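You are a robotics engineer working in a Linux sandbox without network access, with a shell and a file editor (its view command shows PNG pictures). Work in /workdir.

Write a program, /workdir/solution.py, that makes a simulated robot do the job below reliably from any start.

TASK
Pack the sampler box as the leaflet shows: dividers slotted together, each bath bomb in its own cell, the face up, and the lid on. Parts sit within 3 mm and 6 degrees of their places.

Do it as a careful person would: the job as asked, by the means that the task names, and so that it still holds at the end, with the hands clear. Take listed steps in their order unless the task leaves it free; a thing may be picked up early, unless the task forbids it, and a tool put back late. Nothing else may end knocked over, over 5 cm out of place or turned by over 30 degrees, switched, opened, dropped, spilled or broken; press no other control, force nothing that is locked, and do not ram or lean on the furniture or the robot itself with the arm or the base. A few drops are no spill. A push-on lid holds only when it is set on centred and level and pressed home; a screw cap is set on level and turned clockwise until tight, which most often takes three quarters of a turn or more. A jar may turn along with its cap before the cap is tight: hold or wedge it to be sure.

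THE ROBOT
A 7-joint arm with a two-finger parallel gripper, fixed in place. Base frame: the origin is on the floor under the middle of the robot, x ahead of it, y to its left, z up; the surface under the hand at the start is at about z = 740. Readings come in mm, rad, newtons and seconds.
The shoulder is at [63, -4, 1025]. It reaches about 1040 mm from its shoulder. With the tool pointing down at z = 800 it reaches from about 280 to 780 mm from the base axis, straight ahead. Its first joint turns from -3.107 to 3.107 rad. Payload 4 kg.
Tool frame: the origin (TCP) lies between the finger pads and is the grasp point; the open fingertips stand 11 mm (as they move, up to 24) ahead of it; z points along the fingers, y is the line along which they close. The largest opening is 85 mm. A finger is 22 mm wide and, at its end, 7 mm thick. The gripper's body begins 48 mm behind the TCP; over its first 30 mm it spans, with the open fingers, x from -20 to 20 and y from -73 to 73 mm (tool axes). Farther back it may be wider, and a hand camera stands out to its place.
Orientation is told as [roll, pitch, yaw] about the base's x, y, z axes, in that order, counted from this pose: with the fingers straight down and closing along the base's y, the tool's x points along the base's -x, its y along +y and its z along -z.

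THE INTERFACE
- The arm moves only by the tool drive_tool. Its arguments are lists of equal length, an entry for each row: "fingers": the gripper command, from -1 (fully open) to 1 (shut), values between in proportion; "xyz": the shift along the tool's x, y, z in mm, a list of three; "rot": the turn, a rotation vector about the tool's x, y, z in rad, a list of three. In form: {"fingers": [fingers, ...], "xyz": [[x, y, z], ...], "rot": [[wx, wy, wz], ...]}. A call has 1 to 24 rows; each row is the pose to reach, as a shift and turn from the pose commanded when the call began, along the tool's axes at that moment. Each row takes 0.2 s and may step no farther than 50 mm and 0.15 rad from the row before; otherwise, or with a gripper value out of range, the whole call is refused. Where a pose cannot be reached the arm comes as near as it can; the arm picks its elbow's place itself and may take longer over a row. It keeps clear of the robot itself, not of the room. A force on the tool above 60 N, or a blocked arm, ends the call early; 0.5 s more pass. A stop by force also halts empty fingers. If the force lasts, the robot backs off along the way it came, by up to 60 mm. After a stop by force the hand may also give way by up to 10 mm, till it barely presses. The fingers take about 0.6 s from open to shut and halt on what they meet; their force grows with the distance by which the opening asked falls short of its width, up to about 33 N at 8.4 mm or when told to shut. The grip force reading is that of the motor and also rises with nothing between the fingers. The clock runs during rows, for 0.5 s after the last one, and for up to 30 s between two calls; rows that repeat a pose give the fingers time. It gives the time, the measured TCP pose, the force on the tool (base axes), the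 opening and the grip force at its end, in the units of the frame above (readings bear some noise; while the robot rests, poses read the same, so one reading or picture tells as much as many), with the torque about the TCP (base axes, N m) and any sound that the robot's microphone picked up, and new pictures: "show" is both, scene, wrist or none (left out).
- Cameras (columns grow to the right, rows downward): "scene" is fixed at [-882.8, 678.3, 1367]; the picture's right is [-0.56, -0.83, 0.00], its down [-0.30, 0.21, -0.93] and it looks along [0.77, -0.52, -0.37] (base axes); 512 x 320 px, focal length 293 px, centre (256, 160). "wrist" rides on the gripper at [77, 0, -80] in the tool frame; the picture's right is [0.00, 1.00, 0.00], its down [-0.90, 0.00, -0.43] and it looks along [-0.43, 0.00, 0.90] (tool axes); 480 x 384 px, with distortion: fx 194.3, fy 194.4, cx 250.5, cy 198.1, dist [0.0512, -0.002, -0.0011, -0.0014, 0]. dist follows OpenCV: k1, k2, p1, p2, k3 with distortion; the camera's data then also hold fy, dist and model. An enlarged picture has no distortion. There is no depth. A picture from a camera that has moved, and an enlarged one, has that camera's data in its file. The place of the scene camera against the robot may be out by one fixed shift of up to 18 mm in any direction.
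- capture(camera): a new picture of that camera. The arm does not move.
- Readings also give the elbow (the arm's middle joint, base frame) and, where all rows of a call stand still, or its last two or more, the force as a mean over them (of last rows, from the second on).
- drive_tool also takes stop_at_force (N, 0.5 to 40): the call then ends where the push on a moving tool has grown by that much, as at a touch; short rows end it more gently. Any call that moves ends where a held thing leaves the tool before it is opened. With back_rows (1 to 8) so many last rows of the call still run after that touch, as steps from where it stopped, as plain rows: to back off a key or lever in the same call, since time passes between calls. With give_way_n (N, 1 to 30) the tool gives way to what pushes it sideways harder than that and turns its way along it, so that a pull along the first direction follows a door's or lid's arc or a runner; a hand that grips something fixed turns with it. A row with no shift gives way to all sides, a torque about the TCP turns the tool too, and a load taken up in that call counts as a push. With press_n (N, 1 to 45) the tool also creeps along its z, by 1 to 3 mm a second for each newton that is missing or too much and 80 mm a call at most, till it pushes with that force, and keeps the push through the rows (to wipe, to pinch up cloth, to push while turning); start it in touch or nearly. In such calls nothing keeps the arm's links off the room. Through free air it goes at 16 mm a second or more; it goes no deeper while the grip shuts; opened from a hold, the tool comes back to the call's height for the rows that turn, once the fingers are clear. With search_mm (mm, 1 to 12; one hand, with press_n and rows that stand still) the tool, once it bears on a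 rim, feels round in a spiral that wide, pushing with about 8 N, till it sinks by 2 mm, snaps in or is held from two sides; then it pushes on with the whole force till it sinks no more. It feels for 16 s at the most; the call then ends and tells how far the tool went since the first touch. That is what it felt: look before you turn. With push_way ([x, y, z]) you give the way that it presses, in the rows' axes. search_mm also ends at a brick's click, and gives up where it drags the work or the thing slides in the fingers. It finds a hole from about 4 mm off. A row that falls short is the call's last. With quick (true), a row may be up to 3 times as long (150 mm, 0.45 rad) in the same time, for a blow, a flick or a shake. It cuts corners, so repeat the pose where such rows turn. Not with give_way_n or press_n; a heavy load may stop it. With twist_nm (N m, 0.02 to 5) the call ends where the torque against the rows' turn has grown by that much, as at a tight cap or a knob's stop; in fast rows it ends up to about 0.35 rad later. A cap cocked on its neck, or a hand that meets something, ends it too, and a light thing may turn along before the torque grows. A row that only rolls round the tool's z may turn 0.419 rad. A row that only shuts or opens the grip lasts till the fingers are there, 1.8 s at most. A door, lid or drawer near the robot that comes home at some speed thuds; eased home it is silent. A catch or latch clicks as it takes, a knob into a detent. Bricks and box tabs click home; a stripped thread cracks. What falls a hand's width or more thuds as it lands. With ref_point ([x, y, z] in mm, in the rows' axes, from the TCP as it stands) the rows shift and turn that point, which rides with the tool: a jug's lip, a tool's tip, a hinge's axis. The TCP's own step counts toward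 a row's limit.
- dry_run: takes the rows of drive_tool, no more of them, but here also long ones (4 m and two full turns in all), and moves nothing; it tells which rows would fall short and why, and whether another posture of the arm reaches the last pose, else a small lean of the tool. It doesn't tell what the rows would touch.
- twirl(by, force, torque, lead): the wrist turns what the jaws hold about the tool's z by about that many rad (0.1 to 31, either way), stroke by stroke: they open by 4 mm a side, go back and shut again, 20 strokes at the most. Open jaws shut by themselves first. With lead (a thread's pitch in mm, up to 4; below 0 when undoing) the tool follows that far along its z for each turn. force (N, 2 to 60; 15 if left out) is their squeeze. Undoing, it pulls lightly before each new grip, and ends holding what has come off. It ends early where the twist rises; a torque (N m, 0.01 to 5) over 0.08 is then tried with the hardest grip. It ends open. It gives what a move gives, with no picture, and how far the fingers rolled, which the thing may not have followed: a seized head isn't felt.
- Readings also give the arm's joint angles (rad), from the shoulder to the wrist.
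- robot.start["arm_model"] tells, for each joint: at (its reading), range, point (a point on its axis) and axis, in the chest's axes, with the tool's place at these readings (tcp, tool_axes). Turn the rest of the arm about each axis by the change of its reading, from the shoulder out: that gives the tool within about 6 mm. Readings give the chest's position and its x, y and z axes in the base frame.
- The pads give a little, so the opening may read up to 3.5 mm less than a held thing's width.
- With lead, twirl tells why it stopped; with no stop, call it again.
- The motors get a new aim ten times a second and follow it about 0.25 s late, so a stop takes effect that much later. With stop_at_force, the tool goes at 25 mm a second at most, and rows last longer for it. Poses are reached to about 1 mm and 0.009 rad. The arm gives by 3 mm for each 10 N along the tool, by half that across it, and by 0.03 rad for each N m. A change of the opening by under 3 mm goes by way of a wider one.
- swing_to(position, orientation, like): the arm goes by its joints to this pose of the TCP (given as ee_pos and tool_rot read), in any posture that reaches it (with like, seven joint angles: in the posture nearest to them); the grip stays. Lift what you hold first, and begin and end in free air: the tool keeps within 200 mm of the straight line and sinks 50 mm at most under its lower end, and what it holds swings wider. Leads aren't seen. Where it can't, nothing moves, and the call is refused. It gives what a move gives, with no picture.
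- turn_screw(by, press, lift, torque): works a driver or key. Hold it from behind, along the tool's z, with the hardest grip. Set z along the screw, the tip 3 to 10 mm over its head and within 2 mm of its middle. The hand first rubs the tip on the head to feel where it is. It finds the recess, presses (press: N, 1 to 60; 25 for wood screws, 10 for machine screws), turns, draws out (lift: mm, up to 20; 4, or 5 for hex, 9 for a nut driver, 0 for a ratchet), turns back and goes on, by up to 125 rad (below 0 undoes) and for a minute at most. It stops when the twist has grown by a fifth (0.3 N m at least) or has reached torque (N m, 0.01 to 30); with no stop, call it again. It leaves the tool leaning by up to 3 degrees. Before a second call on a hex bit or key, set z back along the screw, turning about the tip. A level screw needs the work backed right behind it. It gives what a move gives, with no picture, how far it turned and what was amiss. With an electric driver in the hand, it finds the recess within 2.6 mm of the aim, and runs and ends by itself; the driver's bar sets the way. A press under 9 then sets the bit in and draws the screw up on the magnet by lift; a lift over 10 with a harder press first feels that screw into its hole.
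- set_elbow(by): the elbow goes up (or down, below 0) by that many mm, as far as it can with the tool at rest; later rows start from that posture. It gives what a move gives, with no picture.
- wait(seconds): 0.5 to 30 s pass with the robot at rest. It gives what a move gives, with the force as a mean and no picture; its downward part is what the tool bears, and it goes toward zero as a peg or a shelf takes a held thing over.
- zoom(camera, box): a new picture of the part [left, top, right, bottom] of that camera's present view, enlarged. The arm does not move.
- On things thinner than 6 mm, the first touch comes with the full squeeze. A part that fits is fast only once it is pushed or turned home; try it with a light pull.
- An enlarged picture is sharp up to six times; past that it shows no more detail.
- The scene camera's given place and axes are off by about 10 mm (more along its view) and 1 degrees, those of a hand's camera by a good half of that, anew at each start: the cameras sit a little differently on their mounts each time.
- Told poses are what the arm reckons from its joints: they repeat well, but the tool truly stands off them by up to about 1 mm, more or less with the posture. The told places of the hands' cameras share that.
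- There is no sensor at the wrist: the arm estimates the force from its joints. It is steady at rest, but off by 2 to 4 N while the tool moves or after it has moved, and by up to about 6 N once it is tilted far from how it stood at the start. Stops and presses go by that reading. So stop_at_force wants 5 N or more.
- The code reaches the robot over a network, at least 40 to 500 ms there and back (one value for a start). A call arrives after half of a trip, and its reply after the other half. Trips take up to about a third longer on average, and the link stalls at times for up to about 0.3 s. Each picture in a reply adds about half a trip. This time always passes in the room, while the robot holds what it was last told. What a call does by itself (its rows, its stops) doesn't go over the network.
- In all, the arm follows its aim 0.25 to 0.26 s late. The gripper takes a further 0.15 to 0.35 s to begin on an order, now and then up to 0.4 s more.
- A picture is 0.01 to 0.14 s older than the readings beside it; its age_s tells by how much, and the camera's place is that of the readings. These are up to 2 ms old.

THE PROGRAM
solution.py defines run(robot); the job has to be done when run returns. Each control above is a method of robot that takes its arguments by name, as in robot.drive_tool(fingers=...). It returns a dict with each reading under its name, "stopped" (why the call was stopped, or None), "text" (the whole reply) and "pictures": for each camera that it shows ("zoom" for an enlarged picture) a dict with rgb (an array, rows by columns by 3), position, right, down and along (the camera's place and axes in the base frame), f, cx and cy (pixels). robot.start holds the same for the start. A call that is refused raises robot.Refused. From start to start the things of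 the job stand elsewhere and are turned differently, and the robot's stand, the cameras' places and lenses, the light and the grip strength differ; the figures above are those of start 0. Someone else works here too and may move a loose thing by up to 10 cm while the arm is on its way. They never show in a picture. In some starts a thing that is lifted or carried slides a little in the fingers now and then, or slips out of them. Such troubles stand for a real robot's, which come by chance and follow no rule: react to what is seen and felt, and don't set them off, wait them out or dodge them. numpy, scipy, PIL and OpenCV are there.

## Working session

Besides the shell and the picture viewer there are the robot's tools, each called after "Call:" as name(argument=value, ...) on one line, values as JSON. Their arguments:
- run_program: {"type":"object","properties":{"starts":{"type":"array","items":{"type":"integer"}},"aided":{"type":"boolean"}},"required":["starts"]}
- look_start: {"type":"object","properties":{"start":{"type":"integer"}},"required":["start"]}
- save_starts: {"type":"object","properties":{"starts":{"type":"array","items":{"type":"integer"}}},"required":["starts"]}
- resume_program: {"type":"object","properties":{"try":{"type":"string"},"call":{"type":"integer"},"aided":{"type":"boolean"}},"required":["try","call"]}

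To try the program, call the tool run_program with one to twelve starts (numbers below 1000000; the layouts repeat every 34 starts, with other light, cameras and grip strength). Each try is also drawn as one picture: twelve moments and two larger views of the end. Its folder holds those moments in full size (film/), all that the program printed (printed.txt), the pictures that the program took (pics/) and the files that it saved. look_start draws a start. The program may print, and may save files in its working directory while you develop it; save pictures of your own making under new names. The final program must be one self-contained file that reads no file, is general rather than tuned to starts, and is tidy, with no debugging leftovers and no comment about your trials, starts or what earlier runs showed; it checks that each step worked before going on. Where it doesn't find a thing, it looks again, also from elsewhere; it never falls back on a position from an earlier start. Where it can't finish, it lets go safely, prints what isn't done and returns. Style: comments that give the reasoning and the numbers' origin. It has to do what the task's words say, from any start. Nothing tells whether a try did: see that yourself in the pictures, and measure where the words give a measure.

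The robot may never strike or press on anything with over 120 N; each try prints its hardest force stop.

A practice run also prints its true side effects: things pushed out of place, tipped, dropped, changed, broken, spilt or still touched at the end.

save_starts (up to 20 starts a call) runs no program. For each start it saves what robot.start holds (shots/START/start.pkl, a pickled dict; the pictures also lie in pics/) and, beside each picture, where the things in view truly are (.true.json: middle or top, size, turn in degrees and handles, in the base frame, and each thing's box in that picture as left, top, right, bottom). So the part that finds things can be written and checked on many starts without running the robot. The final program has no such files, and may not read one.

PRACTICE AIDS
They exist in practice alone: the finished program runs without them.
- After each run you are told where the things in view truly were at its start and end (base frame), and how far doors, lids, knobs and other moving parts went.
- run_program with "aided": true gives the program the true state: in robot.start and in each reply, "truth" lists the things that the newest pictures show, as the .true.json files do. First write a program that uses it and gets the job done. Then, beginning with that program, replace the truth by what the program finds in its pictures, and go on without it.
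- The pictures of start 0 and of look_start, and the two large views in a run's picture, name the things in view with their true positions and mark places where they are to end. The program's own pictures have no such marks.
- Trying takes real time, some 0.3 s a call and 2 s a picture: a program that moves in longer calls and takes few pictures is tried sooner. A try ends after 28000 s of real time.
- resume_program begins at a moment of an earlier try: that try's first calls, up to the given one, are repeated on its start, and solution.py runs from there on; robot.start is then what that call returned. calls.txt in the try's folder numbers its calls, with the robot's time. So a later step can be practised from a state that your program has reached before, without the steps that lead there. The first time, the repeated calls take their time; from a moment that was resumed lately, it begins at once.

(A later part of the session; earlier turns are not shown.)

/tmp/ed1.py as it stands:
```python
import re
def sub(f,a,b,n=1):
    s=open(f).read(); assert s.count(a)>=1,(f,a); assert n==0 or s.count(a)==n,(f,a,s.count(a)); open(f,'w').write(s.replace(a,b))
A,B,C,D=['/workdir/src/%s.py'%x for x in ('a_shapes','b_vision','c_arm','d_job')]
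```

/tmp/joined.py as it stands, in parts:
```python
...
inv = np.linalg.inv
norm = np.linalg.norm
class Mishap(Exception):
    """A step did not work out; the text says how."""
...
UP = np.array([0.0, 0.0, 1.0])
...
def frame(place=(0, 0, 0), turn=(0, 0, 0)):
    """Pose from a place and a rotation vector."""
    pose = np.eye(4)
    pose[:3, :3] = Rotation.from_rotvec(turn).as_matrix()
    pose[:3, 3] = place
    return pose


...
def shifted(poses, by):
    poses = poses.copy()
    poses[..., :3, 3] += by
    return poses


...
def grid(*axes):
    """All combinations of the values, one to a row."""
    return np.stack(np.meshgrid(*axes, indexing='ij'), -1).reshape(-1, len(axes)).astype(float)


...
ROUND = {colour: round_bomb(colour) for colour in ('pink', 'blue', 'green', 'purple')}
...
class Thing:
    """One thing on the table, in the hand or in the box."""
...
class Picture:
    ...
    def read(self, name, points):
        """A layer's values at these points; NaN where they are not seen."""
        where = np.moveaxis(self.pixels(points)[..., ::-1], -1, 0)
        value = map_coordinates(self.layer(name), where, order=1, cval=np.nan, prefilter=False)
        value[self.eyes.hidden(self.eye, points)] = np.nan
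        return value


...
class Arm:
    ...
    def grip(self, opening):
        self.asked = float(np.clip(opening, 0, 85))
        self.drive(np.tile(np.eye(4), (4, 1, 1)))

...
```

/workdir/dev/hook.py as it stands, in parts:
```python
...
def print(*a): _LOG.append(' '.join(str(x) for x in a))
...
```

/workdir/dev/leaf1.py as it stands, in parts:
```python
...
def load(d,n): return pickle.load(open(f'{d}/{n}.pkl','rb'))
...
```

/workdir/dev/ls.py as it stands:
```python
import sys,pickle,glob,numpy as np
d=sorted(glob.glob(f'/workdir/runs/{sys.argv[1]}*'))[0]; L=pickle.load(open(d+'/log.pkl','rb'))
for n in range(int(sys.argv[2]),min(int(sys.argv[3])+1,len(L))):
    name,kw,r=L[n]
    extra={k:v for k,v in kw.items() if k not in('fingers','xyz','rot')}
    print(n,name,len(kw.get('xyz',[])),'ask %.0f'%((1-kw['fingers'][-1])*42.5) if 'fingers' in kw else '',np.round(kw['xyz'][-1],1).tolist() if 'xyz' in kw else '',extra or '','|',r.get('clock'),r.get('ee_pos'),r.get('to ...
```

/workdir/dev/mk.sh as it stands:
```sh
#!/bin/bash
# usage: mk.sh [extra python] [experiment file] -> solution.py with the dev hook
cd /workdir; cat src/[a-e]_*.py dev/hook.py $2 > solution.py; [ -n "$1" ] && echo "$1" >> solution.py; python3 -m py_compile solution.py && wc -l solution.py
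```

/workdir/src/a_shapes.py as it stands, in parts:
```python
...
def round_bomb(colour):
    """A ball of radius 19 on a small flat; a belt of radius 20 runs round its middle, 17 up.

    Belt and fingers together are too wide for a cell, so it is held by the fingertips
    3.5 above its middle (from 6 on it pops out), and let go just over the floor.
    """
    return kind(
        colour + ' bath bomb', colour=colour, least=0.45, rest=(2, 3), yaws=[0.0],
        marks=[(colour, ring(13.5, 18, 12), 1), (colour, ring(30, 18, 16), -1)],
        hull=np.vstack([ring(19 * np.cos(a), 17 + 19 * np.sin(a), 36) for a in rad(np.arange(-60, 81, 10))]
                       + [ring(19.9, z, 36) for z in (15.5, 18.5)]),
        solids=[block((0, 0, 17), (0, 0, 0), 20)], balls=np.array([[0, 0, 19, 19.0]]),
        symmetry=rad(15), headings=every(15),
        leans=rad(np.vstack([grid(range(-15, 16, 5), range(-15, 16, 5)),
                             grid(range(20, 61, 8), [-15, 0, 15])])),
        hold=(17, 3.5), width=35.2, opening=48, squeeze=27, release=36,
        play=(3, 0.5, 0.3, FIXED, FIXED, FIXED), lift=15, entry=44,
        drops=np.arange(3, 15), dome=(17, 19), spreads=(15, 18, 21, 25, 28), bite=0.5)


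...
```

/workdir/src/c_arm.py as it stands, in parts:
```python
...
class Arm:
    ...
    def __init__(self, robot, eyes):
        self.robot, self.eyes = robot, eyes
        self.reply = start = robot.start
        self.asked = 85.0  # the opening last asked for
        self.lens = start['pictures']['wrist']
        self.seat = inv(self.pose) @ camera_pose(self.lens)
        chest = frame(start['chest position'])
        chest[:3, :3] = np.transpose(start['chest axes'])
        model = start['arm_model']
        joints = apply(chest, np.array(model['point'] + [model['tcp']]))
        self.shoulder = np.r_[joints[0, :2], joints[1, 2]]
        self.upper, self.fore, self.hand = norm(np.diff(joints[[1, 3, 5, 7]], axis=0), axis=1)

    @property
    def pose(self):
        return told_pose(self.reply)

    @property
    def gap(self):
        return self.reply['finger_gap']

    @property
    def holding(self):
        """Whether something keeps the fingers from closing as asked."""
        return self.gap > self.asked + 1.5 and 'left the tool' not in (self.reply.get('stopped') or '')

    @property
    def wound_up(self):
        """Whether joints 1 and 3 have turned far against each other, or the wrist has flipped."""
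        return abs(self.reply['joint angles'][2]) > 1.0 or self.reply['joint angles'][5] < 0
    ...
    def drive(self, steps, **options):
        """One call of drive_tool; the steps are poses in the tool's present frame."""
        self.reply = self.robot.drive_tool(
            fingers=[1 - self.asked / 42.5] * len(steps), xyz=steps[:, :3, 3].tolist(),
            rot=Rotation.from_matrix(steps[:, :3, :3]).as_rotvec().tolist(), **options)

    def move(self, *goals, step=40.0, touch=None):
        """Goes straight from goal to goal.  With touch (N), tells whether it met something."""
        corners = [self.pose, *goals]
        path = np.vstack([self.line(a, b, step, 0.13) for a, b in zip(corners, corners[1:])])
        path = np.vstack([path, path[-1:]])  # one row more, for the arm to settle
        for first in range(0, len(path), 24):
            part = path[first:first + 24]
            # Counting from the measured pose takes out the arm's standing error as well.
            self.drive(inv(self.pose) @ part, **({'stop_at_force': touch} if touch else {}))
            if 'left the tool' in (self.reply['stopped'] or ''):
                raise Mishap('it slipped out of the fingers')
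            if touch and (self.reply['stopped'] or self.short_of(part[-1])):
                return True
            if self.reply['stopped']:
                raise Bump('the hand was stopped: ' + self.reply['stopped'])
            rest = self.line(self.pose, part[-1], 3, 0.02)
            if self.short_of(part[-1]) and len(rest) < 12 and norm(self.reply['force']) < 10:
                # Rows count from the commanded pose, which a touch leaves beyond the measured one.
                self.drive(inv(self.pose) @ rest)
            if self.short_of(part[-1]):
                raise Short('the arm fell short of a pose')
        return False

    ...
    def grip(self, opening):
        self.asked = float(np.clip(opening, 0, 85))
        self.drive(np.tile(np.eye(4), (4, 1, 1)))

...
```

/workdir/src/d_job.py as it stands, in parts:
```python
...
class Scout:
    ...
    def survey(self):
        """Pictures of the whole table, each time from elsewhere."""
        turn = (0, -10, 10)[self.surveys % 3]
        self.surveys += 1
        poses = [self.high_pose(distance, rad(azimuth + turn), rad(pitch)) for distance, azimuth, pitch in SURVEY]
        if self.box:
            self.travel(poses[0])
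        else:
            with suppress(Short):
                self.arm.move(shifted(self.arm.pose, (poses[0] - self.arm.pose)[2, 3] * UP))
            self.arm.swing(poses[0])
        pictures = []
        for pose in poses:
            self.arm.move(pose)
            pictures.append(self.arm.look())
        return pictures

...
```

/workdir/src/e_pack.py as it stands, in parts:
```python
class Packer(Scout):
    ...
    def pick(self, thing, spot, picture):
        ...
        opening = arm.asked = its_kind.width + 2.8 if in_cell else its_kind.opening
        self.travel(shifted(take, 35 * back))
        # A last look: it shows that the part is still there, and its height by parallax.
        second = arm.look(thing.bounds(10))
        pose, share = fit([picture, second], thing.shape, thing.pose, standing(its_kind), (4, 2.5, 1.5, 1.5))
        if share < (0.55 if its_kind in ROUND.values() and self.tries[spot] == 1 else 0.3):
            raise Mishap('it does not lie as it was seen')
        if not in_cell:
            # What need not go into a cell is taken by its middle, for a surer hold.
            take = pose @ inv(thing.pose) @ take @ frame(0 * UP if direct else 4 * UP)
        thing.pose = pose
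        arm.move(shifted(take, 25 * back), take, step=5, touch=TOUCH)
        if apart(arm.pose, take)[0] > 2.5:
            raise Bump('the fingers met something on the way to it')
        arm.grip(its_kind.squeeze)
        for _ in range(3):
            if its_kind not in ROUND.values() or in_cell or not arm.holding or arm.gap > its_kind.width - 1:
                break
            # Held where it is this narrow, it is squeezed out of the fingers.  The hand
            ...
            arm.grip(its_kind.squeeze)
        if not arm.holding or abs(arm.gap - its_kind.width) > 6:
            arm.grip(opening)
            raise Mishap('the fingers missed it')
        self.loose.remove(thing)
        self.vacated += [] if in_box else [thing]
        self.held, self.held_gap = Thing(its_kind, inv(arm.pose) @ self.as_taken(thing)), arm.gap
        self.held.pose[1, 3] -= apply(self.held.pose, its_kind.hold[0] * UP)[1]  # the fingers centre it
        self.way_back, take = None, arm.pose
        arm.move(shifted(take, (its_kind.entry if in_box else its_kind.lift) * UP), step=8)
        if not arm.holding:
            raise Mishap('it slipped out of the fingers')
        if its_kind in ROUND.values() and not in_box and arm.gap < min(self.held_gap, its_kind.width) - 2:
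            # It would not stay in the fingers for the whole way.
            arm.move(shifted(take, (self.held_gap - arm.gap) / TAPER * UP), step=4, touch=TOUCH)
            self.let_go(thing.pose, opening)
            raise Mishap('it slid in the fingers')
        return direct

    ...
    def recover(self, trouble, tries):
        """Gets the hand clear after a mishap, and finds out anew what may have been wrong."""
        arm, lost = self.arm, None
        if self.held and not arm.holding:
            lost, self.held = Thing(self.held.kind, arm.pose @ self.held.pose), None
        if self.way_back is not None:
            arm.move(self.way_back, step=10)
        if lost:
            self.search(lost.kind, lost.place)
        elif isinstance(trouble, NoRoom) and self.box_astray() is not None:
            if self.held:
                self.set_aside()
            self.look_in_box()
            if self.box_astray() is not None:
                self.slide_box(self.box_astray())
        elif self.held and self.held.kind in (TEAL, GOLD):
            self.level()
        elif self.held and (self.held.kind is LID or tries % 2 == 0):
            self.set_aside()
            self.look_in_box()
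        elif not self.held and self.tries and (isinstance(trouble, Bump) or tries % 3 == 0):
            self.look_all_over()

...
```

```bash
cd /workdir && head -c 1500 runs/037_start31/log.txt | grep -a bearings; grep -a "^bearings" runs/037_start31/log.txt; awk '/t=578 PACKED/,/picked  green/' runs/037_start31/log.txt | cut -c1-200; awk '/t=186 PACKED/,/t=263 PACKED/' runs/037_start31/log.txt | cut -c1-200; python3 dev/ls.py 037_start31 90 118
```

```text
bearings t=66 mount [  3.3   0.3 -15.9] box (606.6 202.5 739.9|30.4 t0.0) leaflet (830.0 337.6 739.8|-44.0 t0.0) [('lid', 0.92, 817, 17), ('face', 0.75, 412, 434), ('face', 0.45, 208, 893), ('pink', 0.92, 301, 368), ('pink', 0.91, 475, 80), ('blue', 0.83, 244, 512), ('blue', 0.69, 337, 248), ('gree', 0.88, 271, 20
bearings t=66 mount [  3.3   0.3 -15.9] box (606.6 202.5 739.9|30.4 t0.0) leaflet (830.0 337.6 739.8|-44.0 t0.0) [('lid', 0.92, 817, 17), ('face', 0.75, 412, 434), ('face', 0.45, 208, 893), ('pink', 0.92, 301, 368), ('pink', 0.91, 475, 80), ('blue', 0.83, 244, 512), ('blue', 0.69, 337, 248), ('gree', 0.88, 271, 200), ('gree', 0.83, 172, 467), ('purp', 0.93, 508, 509), ('purp', 0.93, 379, 83), ('teal', 0.4, 661, -142), ('teal', 0.31, 685, -118), ('gold', 0.41, 730, -70), ('gold', 0.37, 709, -97)]
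[310] t=578 PACKED blue bath bomb
    [321] find_furniture fit leaflet (827.7 337.9 739.6|-43.4 t0.0) moved [-0.9 -1.1 -0.3] share 0.42 
    [323] fit_from fit box (613.2 200.5 739.7|30.5 t0.0) moved [ 0.2 -0.4 -0.2] share 1.00 err [ 1.2  0.5 -0.3] yaw 31.0 tilt 0
green bath bomb: it was not found
    [335] find_furniture fit leaflet (831.1 337.9 740.4|-44.2 t0.1) moved [-0.6 -0.8  0.5] share 0.38 
    [337] fit_from fit box (613.2 200.3 739.7|30.4 t0.0) moved [-0.  -0.1 -0.2] share 1.00 err [ 1.2  0.3 -0.3] yaw 31.0 tilt 0
    [339] examine fit green bath bomb (271.5 202.2 740.9|0.0 t0.0) moved [-2.6  2.2 -1. ] share 0.94 err [1.5 0.2 0.9] yaw -28.0 tilt 0
    [340] belt fit 0.45 [0.28 0.69 0.67] err [1.5 0.2 0.9] yaw -28.0 tilt 0
    [344] find_roll fit green bath bomb (271.7 202.1 739.8|30.4 t0.0) moved [ 0.1 -0.2 -1. ] share 0.97 err [ 1.7  0.1 -0.2] yaw -28.0 tilt 0
    [344] find_roll fit green bath bomb (271.4 201.2 741.0|30.4 t0.0) moved [-0.6 -0.8  0.2] share 0.58 err [ 1.4 -0.8  1. ] yaw -28.0 tilt 0
    [344] find_roll fit green bath bomb (272.3 201.5 741.0|30.4 t0.0) moved [ 0.4 -1.   0.2] share 0.54 err [ 2.3 -0.5  1. ] yaw -28.0 tilt 0
    [347] pick fit green bath bomb (271.4 202.3 740.8|30.4 t0.0) moved [-0.2  0.3  0.9] share 0.94 err [1.4 0.3 0.8] yaw -28.0 tilt 0
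  [350] picked  green bath bomb (273 204 799 h46 p-5 r0) gap 34.3 q3 -0.21
[88] t=186 PACKED gold divider
    [90] examine fit gold divider (735.3 -71.3 743.9|136.1 t0.0) moved [-2.5 -0.6  0. ] share 0.96 err [ 1.3  0.7 -0.1] yaw -44.0 tilt 0
    [92] pick fit gold divider (735.0 -70.8 743.9|136.1 t0.0) moved [ 0.6 -0.1 -0.1] share 0.94 err [ 1.   1.2 -0.1] yaw -44.0 tilt 0
gold divider: it slipped out of the fingers
      [96] stopped in row 1: the held thing left the tool; the commande  [735.2, -70.6, 816.6] [-0.1, -1.5, 0.3] 0.0
gold divider: it slipped out of the fingers
    [107] find_furniture fit leaflet (831.0 339.7 740.2|-44.0 t0.0) moved [-2.   0.4  0.3] share 0.35 
    [109] fit_from fit box (607.5 201.6 739.6|30.6 t0.0) moved [-0.4 -0.4 -0.2] share 1.00 err [ 1.5  0.6 -0.4] yaw 31.0 tilt 0
    [112] examine fit gold divider (736.4 -70.5 743.9|136.1 t0.0) moved [-0.5  0.2  0. ] share 0.91 err [ 1.3  0.5 -0.1] yaw -44.0 tilt 0
    [114] pick fit gold divider (735.9 -69.9 743.8|136.1 t0.0) moved [ 0.8 -0.1 -0.1] share 0.91 err [ 0.9  1.1 -0.2] yaw -44.0 tilt 0
  [117] picked  gold divider (736 -70 818 h-44 p-0 r-0) gap 2.7 q3 0.22
    [119] measure_held fit gold divider (584.5 187.9 805.2|120.6 t0.3) moved [-0.4 -1.   0.1] share 1.00 err [1.4 0.9 0.2] yaw -59.0 tilt 0
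    [119] fit_from fit box (607.7 201.6 739.6|30.6 t0.0) moved [ 0.2 -0.  -0.3] share 1.00 err [ 1.7  0.6 -0.4] yaw 31.0 tilt 0
  [121] let go (-28 1 43 h-90 p-0 r-0) part (-27.5 0.2 3.8|89.9 t0.1) gap 2.7
      [125] stopped in row 14: the force on the tool changed by as much   [584.3, 187.7, 795.8] [1.1, -2.5, 3.0] 0.0
  pressed -0.1
    [129] fit_from fit box (607.4 201.7 739.4|30.6 t0.0) moved [-0.2  0.3 -0.5] share 1.00 err [ 1.4  0.7 -0.6] yaw 31.0 tilt 0
    [130] locate fit gold divider (583.3 187.5 744.1|120.4 t0.0) moved [ 0.  -0.4  0.2] share 0.88 err [0.3 0.5 0.1] yaw -59.0 tilt 0
  off gold divider [0 0] [ 0.  -0.4  0.2] yaw -0.3 E0.12 err [ 0.   0.3 -0.1] yaw -59.0 tilt 0
[130] t=263 PACKED gold divider
90 zoom 0   {'camera': 'wrist', 'box': [102, 7, 386, 235]} | None None None F None T None gap None None 
91 drive_tool 6 ask 18 [57.6, -2.9, 75.7]  | 192.0 [734.7, -71.8, 817.4] [0.002, 0.004, 2.377] F [-0.3, -0.7, 0.8] T [0.18, 0.18, -0.02] gap 18.1 0.1 
92 zoom 0   {'camera': 'wrist', 'box': [105, 79, 381, 300]} | None None None F None T None gap None None 
93 drive_tool 9 ask 18 [-0.6, -1.0, 35.5] {'stop_at_force': 8} | 194.8 [735.2, -70.7, 781.2] [0.002, 0.004, 2.377] F [1.1, -1.4, 1.5] T [0.15, 0.24, 0.09] gap 18.1 0.0 
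94 drive_tool 4 ask 0 [0.0, 0.0, 0.0]  | 196.8 [735.1, -70.9, 781.2] [0.003, 0.004, 2.37] F [-0.5, -4.2, 1.9] T [0.48, 0.08, 0.09] gap 2.7 30.6 
95 drive_tool 6 ask 0 [0.1, 0.1, -36.0]  | 198.7 [735.8, -70.9, 817.6] [0.002, 0.004, 2.368] F [-0.4, -1.5, 1.0] T [0.19, 0.08, -0.15] gap 0.0 28.9 
96 drive_tool 7 ask 0 [-71.9, -0.5, -150.2]  | 199.8 [735.2, -70.6, 816.6] [0.002, 0.002, 2.368] F [-0.1, -1.5, 0.3] T [0.3, -0.03, 0.02] gap 0.0 28.9 stopped in row 1: the held thing left th
97 drive_tool 12 ask 0 [-199.0, 149.3, -313.5]  | 202.9 [488.7, -37.4, 1130.3] [0.002, 0.312, 3.056] F [0.9, -1.6, -0.2] T [0.34, 0.22, 0.06] gap 0.0 28.8 
98 drive_tool 2 ask 0 [-0.3, 0.1, 0.2]  | 204.0 [488.6, -37.5, 1130.3] [-0.005, 0.317, 3.054] F [-0.5, -1.3, 0.1] T [0.29, 0.11, 0.09] gap 0.0 29.3 
99 capture 0   {'camera': 'wrist'} | None None None F None T None gap None None 
100 drive_tool 8 ask 0 [126.9, -205.1, 43.0]  | 206.7 [639.9, 155.7, 1129.2] [0.006, 0.523, -2.878] F [0.2, -0.9, 1.0] T [0.17, 0.14, 0.08] gap 0.0 29.3 
101 capture 0   {'camera': 'wrist'} | None None None F None T None gap None None 
102 drive_tool 8 ask 0 [-169.4, -146.5, -99.5]  | 209.3 [412.3, 245.4, 1130.6] [0.002, 0.316, -2.533] F [2.2, -0.9, -1.8] T [0.26, 0.26, 0.24] gap 0.0 29.1 
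103 capture 0   {'camera': 'wrist'} | None None None F None T None gap None None 
104 drive_tool 8 ask 0 [127.3, -206.6, 41.8]  | 211.9 [403.2, 492.6, 1130.4] [-0.004, 0.525, -2.178] F [-0.7, -1.2, 0.6] T [0.2, -0.06, -0.06] gap 0.0 28.7 
105 capture 0   {'camera': 'wrist'} | None None None F None T None gap None None 
106 drive_tool 8 ask 0 [-169.5, -146.7, -97.2]  | 214.5 [171.4, 415.2, 1130.4] [0.0, 0.316, -1.834] F [1.1, -0.7, 0.9] T [0.16, 0.18, 0.02] gap 0.0 29.2 
107 capture 0   {'camera': 'wrist'} | None None None F None T None gap None None 
108 drive_tool 16 ask 0 [-230.7, 476.8, 185.3]  | 223.2 [589.4, 133.4, 882.3] [-0.002, 0.171, -1.837] F [0.8, -1.6, -0.1] T [0.24, 0.16, 0.03] gap 0.0 28.5 
109 zoom 0   {'camera': 'wrist', 'box': [40, 0, 451, 328]} | None None None F None T None gap None None 
110 drive_tool 20 ask 0 [-122.4, 131.9, -20.2]  | 229.3 [684.3, -20.1, 881.1] [-0.005, 0.175, 2.361] F [0.9, -1.1, -0.3] T [0.18, 0.2, 0.0] gap 0.0 29.1 
111 set_elbow 0   {'by': 200} | 230.7 [684.4, -20.5, 881.6] [-0.005, 0.175, 2.361] F [-1.2, -2.0, 2.5] T [0.38, -0.09, 0.13] gap 0.0 29.2 
112 zoom 0   {'camera': 'wrist', 'box': [105, 8, 388, 235]} | None None None F None T None gap None None 
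113 drive_tool 6 ask 18 [59.7, -0.7, 76.2]  | 233.3 [735.3, -70.8, 816.5] [0.004, 0.002, 2.375] F [-0.8, -0.6, -0.9] T [0.12, -0.16, 0.07] gap 18.1 0.1 
114 zoom 0   {'camera': 'wrist', 'box': [103, 78, 381, 301]} | None None None F None T None gap None None 
115 drive_tool 8 ask 18 [-0.3, -1.2, 34.7] {'stop_at_force': 8} | 235.8 [736.1, -69.3, 782.2] [0.002, -0.004, 2.375] F [-0.5, -2.0, 1.4] T [0.28, 0.04, -0.07] gap 18.1 0.0 
116 drive_tool 4 ask 0 [0.0, 0.0, 0.0]  | 237.7 [735.8, -69.9, 782.8] [0.004, -0.004, 2.377] F [-1.9, -3.2, 0.2] T [0.29, 0.08, -0.07] gap 2.7 30.7 
117 drive_tool 6 ask 0 [-0.1, 0.1, -36.0]  | 239.6 [736.4, -69.6, 818.4] [0.002, -0.004, 2.375] F [1.2, -0.9, -1.0] T [0.17, 0.25, -0.08] gap 2.7 30.7 
118 drive_tool 14 ask 0 [-288.6, -78.7, -25.5]  | 243.1 [583.3, 187.8, 844.1] [0.0, -0.002, 2.107] F [1.3, -1.7, 2.4] T [0.3, 0.26, -0.03] gap 2.7 30.5 
```

```bash
cd /workdir && for s in 29 32 33; do echo == $s; grep -a -B7 -A6 -E "^(blue|pink|face|green|purple) bath bomb:" runs/037_start$s/log.txt | cut -c1-190; done
```

```text
== 29
    [146] locate fit pink bath bomb (581.8 229.6 743.6|120.8 t0.0) moved [ 1.3  0.1 -0.1] share 1.00 err [-1.2  0.6 -0.4] yaw -91.0 tilt 0
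    [147] belt fit 0.37 [-0.55  0.62 -0.56] err [-1.2  0.6 -0.4] yaw -91.0 tilt 0
  off pink bath bomb [-1  1] [ 1.3  0.1 -0.1] yaw 0.0 E0.42 err [-0.5 -0.4 -0.3] yaw -91.0 tilt 0
[147] t=307 PACKED pink bath bomb
    [149] examine fit blue bath bomb (336.6 503.2 741.7|-0.0 t0.0) moved [-0.5 -2.6  0. ] share 1.00 err [-1.4  0.2 -2.3] yaw -120.0 tilt 0
    [150] belt fit 0.24 [-0.82  0.21  0.53] err [-1.4  0.2 -2.3] yaw -120.0 tilt 0
    [152] pick fit blue bath bomb (336.6 503.2 741.7|120.8 t0.0) moved [-0.  0.  0.] share 0.00 err [-55.4 -10.8  -2.3] yaw -127.0 tilt 0
blue bath bomb: it does not lie as it was seen
    [159] examine fit blue bath bomb (196.1 590.2 739.4|0.0 t0.0) moved [ 3.5  3.  -2.2] share 1.00 err [-0.9  0.2 -0.6] yaw -4.0 tilt 0
    [160] belt fit 0.23 [0.5  0.87 0.03] err [-0.9  0.2 -0.6] yaw -4.0 tilt 0
    [163] find_roll fit blue bath bomb (196.0 590.2 739.6|120.8 t0.0) moved [-0.   0.1  0.1] share 1.00 err [-1.   0.2 -0.4] yaw -4.0 tilt 0
    [163] find_roll fit blue bath bomb (196.8 590.3 740.5|120.8 t0.0) moved [-0.3 -0.7  1.1] share 0.65 err [-0.2  0.3  0.5] yaw -4.0 tilt 0
    [163] find_roll fit blue bath bomb (195.7 589.4 740.3|120.8 t0.0) moved [-0.5  0.8  0.8] share 0.62 err [-1.3 -0.6  0.3] yaw -4.0 tilt 0
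    [166] pick fit blue bath bomb (196.0 590.2 739.5|120.8 t0.0) moved [ 0.1 -0.1 -0.1] share 1.00 err [-1.   0.2 -0.5] yaw -4.0 tilt 0
== 32
    [156] belt fit 0.33 [-0.11  0.78 -0.62] err [-0.1  0.4 -0.2] yaw 146.0 tilt 0
  off blue bath bomb [0 1] [-1.4  0.   0.1] yaw 0.0 E0.45 err [-1.1  1.3 -0.3] yaw 146.0 tilt 0
[156] t=303 PACKED blue bath bomb
    [158] examine fit pink bath bomb (412.0 441.8 740.6|-0.0 t0.0) moved [-0.1 -1.2 -1.1] share 1.00 err [-0.   0.8 -3.4] yaw -68.0 tilt 0
    [159] belt fit 0.32 [-0.03  0.88  0.47] err [-0.   0.8 -3.4] yaw -68.0 tilt 0
    [161] pick fit pink bath bomb (411.8 441.6 742.8|139.9 t0.0) moved [-0.1  0.3  2.2] share 0.95 err [-0.2  0.6 -1.2] yaw -68.0 tilt 0
  [165] let go (246 34 51 h-90 p0 r-5) part (243.4 34.6 6.1|-0.0 t0.0) gap 31.9
pink bath bomb: it slid in the fingers
    [169] examine fit pink bath bomb (414.8 442.1 741.2|-0.0 t0.0) moved [-3.   0.5 -0.5] share 1.00 err [ 0.8  0.1 -2.8] yaw -70.0 tilt 0
    [170] belt fit 0.30 [ 0.06  0.86 -0.5 ] err [ 0.8  0.1 -2.8] yaw -70.0 tilt 0
    [172] find_roll fit pink bath bomb (414.6 441.9 743.2|139.9 t0.0) moved [0.  0.3 1.9] share 1.00 err [ 0.6 -0.1 -0.8] yaw -70.0 tilt 0
    [172] find_roll fit pink bath bomb (414.4 442.6 744.6|139.9 t0.0) moved [ 0.6 -0.1  3.3] share 0.62 err [0.4 0.6 0.6] yaw -70.0 tilt 0
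    [172] find_roll fit pink bath bomb (414.6 442.7 744.3|139.9 t0.0) moved [ 0.6 -0.3  3.1] share 0.61 err [0.6 0.7 0.3] yaw -70.0 tilt 0
    [174] pick fit pink bath bomb (414.5 442.0 743.0|139.9 t0.0) moved [ 0.1 -0.1 -0.2] share 0.95 err [ 0.5  0.  -1. ] yaw -70.0 tilt 0
  [178] let go (244 33 50 h-90 p-0 r-5) part (241.5 32.7 6.1|-0.0 t0.1) gap 32.3
pink bath bomb: it slid in the fingers
    [182] examine fit pink bath bomb (416.5 441.7 741.3|-0.0 t0.0) moved [-1.1 -0.3 -0.4] share 1.00 err [ 0.5  0.7 -2.7] yaw -70.0 tilt 0
    [183] belt fit 0.31 [-0.44 -0.83  0.34] err [ 0.5  0.7 -2.7] yaw -70.0 tilt 0
    [185] find_roll fit pink bath bomb (416.1 441.6 743.1|139.9 t0.0) moved [0.2 0.3 1.8] share 1.00 err [ 0.1  0.6 -0.9] yaw -70.0 tilt 0
    [185] find_roll fit pink bath bomb (416.6 442.3 744.6|139.9 t0.0) moved [ 0.3 -0.5  3.3] share 0.60 err [0.6 1.3 0.6] yaw -70.0 tilt 0
    [185] find_roll fit pink bath bomb (416.6 442.4 744.6|139.9 t0.0) moved [ 0.3 -0.6  3.3] share 0.59 err [0.6 1.4 0.6] yaw -70.0 tilt 0
    [187] pick fit pink bath bomb (416.3 441.6 742.9|139.9 t0.0) moved [-0.1 -0.1 -0.2] share 0.98 err [ 0.3  0.6 -1.1] yaw -70.0 tilt 0
== 33
    [192] fit_from fit box (644.6 310.1 739.8|131.5 t0.0) moved [-0.3 -0.5 -0.1] share 1.00 err [-0.5  1.1 -0.2] yaw 131.0 tilt 0
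    [193] locate fit purple bath bomb (682.6 268.4 744.0|131.5 t0.0) moved [ 0.3 -0.9  0. ] share 1.00 err [-0.4  1.4 -0. ] yaw -133.0 tilt 0
    [194] belt fit 0.34 [-0.81  0.36 -0.47] err [-0.4  1.4 -0. ] yaw -133.0 tilt 0
  off purple bath bomb [-1  0] [ 0.3 -0.9  0. ] yaw 0.0 E0.32 err [-0.9  0.6 -0. ] yaw -133.0 tilt 0
[194] t=336 PACKED purple bath bomb
    [198] examine fit face bath bomb (338.6 612.2 738.1|0.0 t0.0) moved [-1.4 -1.7 -3.8] share 1.00 err [-0.4  1.2 -2.4] yaw -151.0 tilt 0
    [200] pick fit face bath bomb (338.6 612.2 737.8|-33.0 t0.0) moved [-0.  -0.  -0.3] share 0.00 err [ 39.6 -40.8  -2.7] yaw -150.0 tilt 0
face bath bomb: it does not lie as it was seen
    [207] examine fit face bath bomb (298.0 653.4 738.2|0.0 t0.0) moved [-1.6 -0.7 -3.7] share 1.00 err [-1.   0.4 -2.3] yaw -150.0 tilt 0
    [209] pick fit face bath bomb (298.0 653.3 739.5|-31.0 t0.0) moved [-0.  -0.1  1.3] share 1.00 err [-1.   0.3 -1. ] yaw -150.0 tilt 0
  [212] picked  face bath bomb (299 654 781 h59 p-0 r0) gap 41.6 q3 0.31
    [215] measure_held fit face bath bomb (643.9 313.1 805.9|-169.4 t0.3) moved [ 0.5 -2.6 -0.4] share 0.93 err [-1.1  3.1 -1.6] yaw 71.0 tilt 0
    [215] fit_from fit box (644.2 310.3 739.4|131.5 t0.0) moved [ 0.4  0.1 -0.6] share 1.00 err [-0.8  1.3 -0.6] yaw 131.0 tilt 0
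  [217] let go (-3 1 56 h149 p-0 r0) part (0.1 -0.2 28.5|58.7 t0.4) gap 41.6
```

```bash
cd /workdir && python3 dev/ls.py 037_start32 160 196 | cut -c1-190 | grep -v zoom; awk '/t=303 PACKED/,/PACKED pink/' runs/037_start32/log.txt | tail -14 | cut -c1-180; grep -a -h "picked  .* bath" runs/03[567]*/log.txt | grep -v face | awk '{print int($(NF-2)*2)/2}' | sort -n | uniq -c
```

```text
160 drive_tool 6 ask 48 [56.0, -6.4, 47.6]  | 312.4 [408.2, 445.0, 819.0] [0.084, -0.002, -2.272] F [0.7, -1.1, 1.1] T [0.15, 0.05, 0.1] gap 48.0 0.1 
162 drive_tool 8 ask 48 [-0.2, -0.1, 33.1] {'stop_at_force': 8} | 315.0 [409.6, 442.7, 785.2] [0.084, -0.002, -2.272] F [0.8, -1.7, 0.4] T [0.29, 0.14, 0.02] gap 48.0 0.0 
163 drive_tool 4 ask 27 [0.0, 0.0, 0.0]  | 317.4 [410.4, 443.4, 787.7] [0.089, 0.002, -2.271] F [-0.2, -3.5, 3.3] T [0.4, -0.04, -0.01] gap 34.3 16.8 
164 drive_tool 3 ask 27 [0.0, 1.3, -14.9]  | 319.2 [409.4, 442.8, 801.0] [0.089, 0.002, -2.271] F [-0.1, -1.9, -1.4] T [0.32, -0.11, -0.01] gap 31.9 13.8 
165 drive_tool 4 ask 27 [1.1, -0.6, 10.5] {'stop_at_force': 8} | 320.8 [410.4, 443.9, 790.7] [0.089, 0.002, -2.271] F [0.6, -1.4, 0.0] T [0.17, 0.08, 0.04] gap 31.9 13.4 
166 drive_tool 4 ask 48 [0.0, 0.0, 0.0]  | 322.7 [410.2, 443.8, 789.8] [0.089, 0.002, -2.271] F [0.2, -1.7, -1.4] T [0.32, 0.0, 0.05] gap 48.4 0.0 
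167 drive_tool 6 ask 48 [0.1, 3.1, -34.9]  | 324.6 [410.8, 443.7, 825.5] [0.089, 0.002, -2.271] F [-0.8, -3.0, 0.4] T [0.39, -0.05, 0.0] gap 48.4 0.0 
168 drive_tool 6 ask 48 [-69.2, -0.9, -31.2]  | 327.9 [362.8, 393.6, 856.6] [0.004, 0.171, -2.356] F [0.7, -2.9, -0.9] T [0.4, 0.01, 0.01] gap 48.4 0.0 
171 drive_tool 12 ask 48 [53.0, 14.3, 40.4]  | 331.9 [415.3, 425.4, 825.4] [-0.004, -0.203, -1.569] F [-0.4, -0.7, -1.4] T [0.05, -0.11, 0.07] gap 48.4 0.0 
173 drive_tool 11 ask 48 [20.4, -4.8, 0.0]  | 336.4 [411.0, 445.2, 821.8] [0.087, 0.002, -2.267] F [1.2, 0.0, 0.0] T [0.02, 0.12, 0.05] gap 48.4 0.0 
175 drive_tool 9 ask 48 [-0.3, -0.7, 35.6] {'stop_at_force': 8} | 339.4 [412.3, 442.8, 785.7] [0.087, -0.002, -2.276] F [0.4, -1.6, 1.2] T [0.21, 0.07, 0.07] gap 48.4 0.1 
176 drive_tool 4 ask 27 [0.0, 0.0, 0.0]  | 341.4 [412.1, 443.1, 787.4] [0.085, 0.0, -2.276] F [0.0, -3.2, 4.4] T [0.31, 0.17, 0.03] gap 34.8 16.9 
177 drive_tool 3 ask 27 [0.0, 1.3, -14.9]  | 343.2 [412.0, 442.6, 800.8] [0.087, 0.0, -2.276] F [-0.7, -1.5, -1.2] T [0.24, -0.01, -0.07] gap 32.3 12.7 
178 drive_tool 4 ask 27 [0.4, -1.2, 10.4] {'stop_at_force': 8} | 344.7 [412.3, 443.1, 790.2] [0.087, 0.0, -2.276] F [-0.6, -2.2, -1.1] T [0.29, -0.15, 0.05] gap 32.3 13.5 
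179 drive_tool 4 ask 48 [0.0, 0.0, 0.0]  | 346.6 [412.4, 443.1, 790.3] [0.087, 0.0, -2.276] F [-0.4, -2.3, -0.8] T [0.34, -0.1, 0.02] gap 47.5 0.1 
180 drive_tool 6 ask 48 [0.0, 3.0, -34.9]  | 348.5 [412.0, 443.7, 825.5] [0.085, 0.0, -2.276] F [0.4, -2.8, -1.0] T [0.48, -0.03, 0.03] gap 47.5 0.1 
181 drive_tool 6 ask 48 [-67.9, 0.2, -31.2]  | 351.8 [366.2, 393.7, 856.9] [0.007, 0.175, -2.353] F [0.2, -1.5, -0.2] T [0.42, -0.05, 0.09] gap 47.5 0.0 
184 drive_tool 9 ask 48 [26.3, 12.0, 24.9]  | 355.3 [396.0, 406.2, 836.1] [0.0, -0.213, -2.092] F [0.5, -1.6, 0.3] T [0.26, 0.06, 0.08] gap 47.5 0.0 
186 drive_tool 7 ask 48 [43.9, -5.4, 5.7]  | 359.1 [412.5, 445.5, 821.8] [0.08, 0.003, -2.273] F [0.0, -1.4, 0.0] T [0.26, -0.14, 0.06] gap 47.5 0.0 
188 drive_tool 9 ask 48 [-0.6, 0.3, 35.8] {'stop_at_force': 8} | 361.9 [414.8, 443.0, 786.2] [0.089, -0.003, -2.273] F [0.4, -1.4, 1.2] T [0.22, -0.03, -0.05] gap 47.5 0.1 
189 drive_tool 4 ask 27 [0.0, 0.0, 0.0]  | 364.0 [415.3, 443.7, 788.8] [0.089, 0.0, -2.272] F [0.6, -2.0, 4.7] T [0.29, 0.11, 0.01] gap 33.7 16.4 
190 drive_tool 4 ask 48 [0.0, 0.0, 0.0]  | 365.9 [414.7, 442.8, 786.0] [0.089, 0.0, -2.272] F [-0.1, -1.9, 1.3] T [0.27, -0.03, 0.02] gap 48.4 0.0 
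191 drive_tool 2 ask 48 [0.0, -0.0, 1.2]  | 367.1 [414.9, 442.6, 784.6] [0.089, -0.002, -2.272] F [0.1, -1.6, 1.2] T [0.29, 0.03, 0.05] gap 48.4 0.1 
192 drive_tool 4 ask 27 [0.0, 0.0, 0.0]  | 369.0 [414.7, 443.4, 786.6] [0.087, 0.003, -2.271] F [0.1, -1.4, 3.3] T [0.26, 0.04, -0.06] gap 35.2 21.8 
193 drive_tool 3 ask 27 [0.0, 1.3, -14.9]  | 370.3 [414.1, 443.0, 800.3] [0.087, 0.002, -2.273] F [0.7, -2.1, -1.4] T [0.21, 0.1, 0.0] gap 33.7 17.6 
194 drive_tool 15 ask 27 [-21.7, 301.1, -25.1]  | 374.0 [628.4, 234.9, 852.5] [0.098, 0.005, -3.051] F [-0.4, -1.6, -1.6] T [0.19, 0.02, -0.1] gap 33.7 17.5 
195 capture 0   {'camera': 'wrist'} | None None None F None T None gap None None 
196 drive_tool 3 ask 27 [-1.6, -2.8, 16.0]  | 375.7 [625.8, 236.4, 836.2] [0.086, 0.002, -3.058] F [-0.5, -1.2, -0.2] T [0.14, -0.12, 0.05] gap 33.7 17.3 
    [195] fit_from fit box (620.4 311.7 739.4|139.9 t0.0) moved [ 0.1 -0.1 -0.3] share 0.92 err [ 0.4  0.7 -0.6] yaw -40.0 tilt 0
  [197] let go (-56 55 52 h-135 p0 r-5) part (-57.1 55.9 6.7|-45.1 t0.1) gap 33.7
    [203] fit_from fit box (622.6 310.7 739.6|139.3 t0.0) moved [-2.3 -0.6 -0.1] share 1.00 err [ 0.6  0.7 -0.4] yaw -41.0 tilt 0
  box moved [-2.3 -0.6] -0.6
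    [204] locate fit pink bath bomb (630.0 229.4 743.6|139.3 t0.0) moved [-2.   0.2 -0.1] share 1.00 err [ 1.   0.4 -0.4] yaw -116.0 tilt 0
    [205] belt fit 0.40 [0.03 0.81 0.59] err [ 1.   0.4 -0.4] yaw -116.0 tilt 0
  off pink bath bomb [-1  1] [-2.   0.2 -0.1] yaw 0.0 E0.66 err [-0.4  1.8 -0.3] yaw -116.0 tilt 0
      [207] stopped in row 17: the force on the tool changed by as much   [630.6, 230.3, 798.3] [-1.1, -1.7, 0.6] 21.6
  [211] nudged (-55 57 83 h-90 p0 r0) gap 21.6
    [213] fit_from fit box (622.6 310.8 739.4|139.3 t0.0) moved [ 0.1 -0.1 -0.3] share 0.99 err [ 0.6  0.8 -0.6] yaw -41.0 tilt 0
    [214] locate fit pink bath bomb (627.0 231.4 743.6|139.3 t0.0) moved [ 1.5  0.7 -0.1] share 1.00 err [-0.   0.4 -0.4] yaw -116.0 tilt 0
    [215] belt fit 0.35 [-0.77  0.31 -0.56] err [-0.   0.4 -0.4] yaw -116.0 tilt 0
  off pink bath bomb [-1  1] [ 1.5  0.7 -0.1] yaw 0.0 E0.55 err [ 1.6 -0.1 -0.3] yaw -116.0 tilt 0
[215] t=407 PACKED pink bath bomb
      1 26.5
      1 32
      1 33
      6 33.5
      8 34
     43 34.5
     65 35
     52 35.5
     33 36
      5 36.5
      1 38.5
```

```bash
cd /workdir && python3 - <<'EOF'
import pickle,glob,numpy as np
for d in sorted(glob.glob('runs/03[3-7]_*')):
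    try: L=pickle.load(open(d+'/log.pkl','rb'))
    except Exception as e: continue
    prev=None; grip=None
    for i,(n,kw,r) in enumerate(L):
        if n!='drive_tool': continue
        ask=(1-kw['fingers'][0])*42.5; gap=r['finger_gap']
        hold=gap>ask+1.5
        if prev is not None:
            pask,pgap,pr,phold=prev
            if hold and not phold: grip=(i,r)
            if phold and abs(ask-pask)<.1 and (not hold or 'left' in (r['stopped'] or '') or abs(gap-pgap)>1.4) and grip:
                print(d[5:],i,'calls since grip',i-grip[0],'gap',pgap,'->',gap,'rise %.0f'%(r['ee_pos'][2]-grip[1]['ee_pos'][2]),'far %.0f'%np.linalg.norm(np.subtract(r['ee_pos'],grip[1]['ee_pos'])[:2]),'dt %.1f'%(r['clock']-grip[1]['clock']),(r['stopped'] or '')[:45],[v for k,v in r.items() if 'sound' in k])
        prev=(ask,gap,r,hold)
EOF
```

```text
035_start10 159 calls since grip 1 gap 34.8 -> 33.2 rise 14 far 1 dt 1.3  []
035_start10 344 calls since grip 1 gap 40.4 -> 0.0 rise 25 far 1 dt 2.4 stopped in row 5: the held thing left the too []
035_start15 198 calls since grip 1 gap 35.0 -> 27.0 rise 15 far 0 dt 2.2 stopped in row 3: the held thing left the too []
035_start4 149 calls since grip 1 gap 35.7 -> 33.9 rise 14 far 0 dt 1.3  []
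036_start16 115 calls since grip 1 gap 34.4 -> 26.8 rise 15 far 1 dt 1.3  []
036_start16 131 calls since grip 2 gap 34.7 -> 32.4 rise 63 far 356 dt 5.5  []
036_start16 161 calls since grip 1 gap 35.6 -> 33.7 rise 15 far 1 dt 1.4  []
036_start20 137 calls since grip 2 gap 35.6 -> 27.1 rise 60 far 88 dt 3.5 stopped in row 8: the held thing left the too []
036_start20 289 calls since grip 1 gap 35.3 -> 32.0 rise 15 far 0 dt 1.3  []
036_start20 290 calls since grip 2 gap 32.0 -> 27.1 rise 65 far 97 dt 3.3 stopped in row 7: the held thing left the too []
036_start25 309 calls since grip 1 gap 32.9 -> 26.0 rise 8 far 2 dt 1.2 stopped in row 3: the held thing left the too []
036_start27 311 calls since grip 5 gap 34.5 -> 25.2 rise 10 far 472 dt 12.6  []
037_start27 259 calls since grip 1 gap 35.2 -> 33.5 rise 12 far 1 dt 1.9  []
037_start31 95 calls since grip 1 gap 2.7 -> 0.0 rise 36 far 1 dt 1.9  []
037_start32 164 calls since grip 1 gap 34.3 -> 31.9 rise 13 far 1 dt 1.8  []
037_start32 177 calls since grip 1 gap 34.8 -> 32.3 rise 13 far 1 dt 1.8  []
037_start32 193 calls since grip 1 gap 35.2 -> 33.7 rise 14 far 1 dt 1.3  []
```

```bash
cd /workdir && python3 - <<'EOF'
exec(open('/tmp/ed1.py').read()); E='/workdir/src/e_pack.py'
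sub(C,"""            # Counting from the measured pose takes out the arm's standing error as well.
            self.drive(inv(self.pose) @ part, **({'stop_at_force': touch} if touch else {}))
            if 'left the tool' in (self.reply['stopped'] or ''):
                raise Mishap('it slipped out of the fingers')
""","""            loaded, options = self.holding, {'stop_at_force': touch} if touch else {}
            # Counting from the measured pose takes out the arm's standing error as well.
            self.drive(inv(self.pose) @ part, **options)
            if self.slipped and loaded:
                raise Mishap('it slipped out of the fingers')
            if self.slipped:  # the robot tells late of a loss that the opening has shown already
                return self.move(*goals, step=step, touch=touch)
""")
sub(C,"""    @property
    def holding(self):
        \"\"\"Whether something keeps the fingers from closing as asked.\"\"\"
        return self.gap > self.asked + 1.5 and 'left the tool' not in (self.reply.get('stopped') or '')
""","""    @property
    def slipped(self):
        return 'left the tool' in (self.reply.get('stopped') or '')

    @property
    def holding(self):
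        \"\"\"Whether something keeps the fingers from closing as asked.\"\"\"
        return self.gap > self.asked + 1.5 and not self.slipped
""")
sub(D,"""        self.surveys += 1
""","""        self.surveys += 1
        if not self.held:
            self.arm.asked = 85.0  # the table's near side shows between the fingers
""")
sub(E,"""            # What need not go into a cell is taken by its middle, for a surer hold.
            take = pose @ inv(thing.pose) @ take @ frame(0 * UP if direct else 4 * UP)
""","""            # For a surer hold, a ball is taken lower on each new try, and by its middle if it is not bound for a cell.
            lower = 0.7 * min(self.tries[spot] - 1, 2) * (its_kind in ROUND.values()) if direct else 4
            take = pose @ inv(thing.pose) @ take @ frame(lower * UP)
""")
sub(A,"grid(range(20, 61, 8), [-15, 0, 15])","grid(range(22, 65, 6), [-15, 0, 15])")
EOF
grep -n "def move" -A28 src/c_arm.py; dev/mk.sh
```

```text
90:    def move(self, *goals, step=40.0, touch=None):
91-        """Goes straight from goal to goal.  With touch (N), tells whether it met something."""
92-        corners = [self.pose, *goals]
93-        path = np.vstack([self.line(a, b, step, 0.13) for a, b in zip(corners, corners[1:])])
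94-        path = np.vstack([path, path[-1:]])  # one row more, for the arm to settle
95-        for first in range(0, len(path), 24):
96-            part = path[first:first + 24]
97-            loaded, options = self.holding, {'stop_at_force': touch} if touch else {}
98-            # Counting from the measured pose takes out the arm's standing error as well.
99-            self.drive(inv(self.pose) @ part, **options)
100-            if self.slipped and loaded:
101-                raise Mishap('it slipped out of the fingers')
102-            if self.slipped:  # the robot tells late of a loss that the opening has shown already
103-                return self.move(*goals, step=step, touch=touch)
104-            if touch and (self.reply['stopped'] or self.short_of(part[-1])):
105-                return True
106-            if self.reply['stopped']:
107-                raise Bump('the hand was stopped: ' + self.reply['stopped'])
108-            rest = self.line(self.pose, part[-1], 3, 0.02)
109-            if self.short_of(part[-1]) and len(rest) < 12 and norm(self.reply['force']) < 10:
110-                # Rows count from the commanded pose, which a touch leaves beyond the measured one.
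111-                self.drive(inv(self.pose) @ rest)
112-            if self.short_of(part[-1]):
113-                raise Short('the arm fell short of a pose')
114-        return False
115-
116-    def short_of(self, goal):
117-        distance, angle = apart(self.pose, goal)
118-        return distance > 6 or angle > 0.05
1850 solution.py
```

```bash
cd /workdir && python3 - <<'EOF'
exec(open('/tmp/ed1.py').read()); E='/workdir/src/e_pack.py'
sub(C,"""            loaded, options = self.holding, {'stop_at_force': touch} if touch else {}
            # Counting from the measured pose takes out the arm's standing error as well.
            self.drive(inv(self.pose) @ part, **options)
            if self.slipped and loaded:
                raise Mishap('it slipped out of the fingers')
""","""            # Counting from the measured pose takes out the arm's standing error as well.
            self.drive(inv(self.pose) @ part, **({'stop_at_force': touch} if touch else {}))
            if self.carrying and not self.holding:
                self.carrying = False
                raise Mishap('it slipped out of the fingers')
""")
sub(C,"""        self.asked = 85.0  # the opening last asked for
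""","""        self.asked = 85.0      # the opening last asked for
        self.carrying = False  # whether something should be in the fingers
""")
sub(C,"""        self.asked = float(np.clip(opening, 0, 85))
""","""        self.asked, self.carrying = float(np.clip(opening, 0, 85)), False
""")
sub(E,"""        self.way_back, take = None, arm.pose
        arm.move(shifted(take, (its_kind.entry if in_box else its_kind.lift) * UP), step=8)
        if not arm.holding:
            raise Mishap('it slipped out of the fingers')
""","""        self.way_back, take, arm.carrying = None, arm.pose, True
        arm.move(shifted(take, (its_kind.entry if in_box else its_kind.lift) * UP), step=8)
""")
sub(E,"""            lost, self.held = Thing(self.held.kind, arm.pose @ self.held.pose), None
""","""            lost, self.held, arm.carrying = Thing(self.held.kind, arm.pose @ self.held.pose), None, False
""")
EOF
dev/mk.sh
```

```text
1849 solution.py
```

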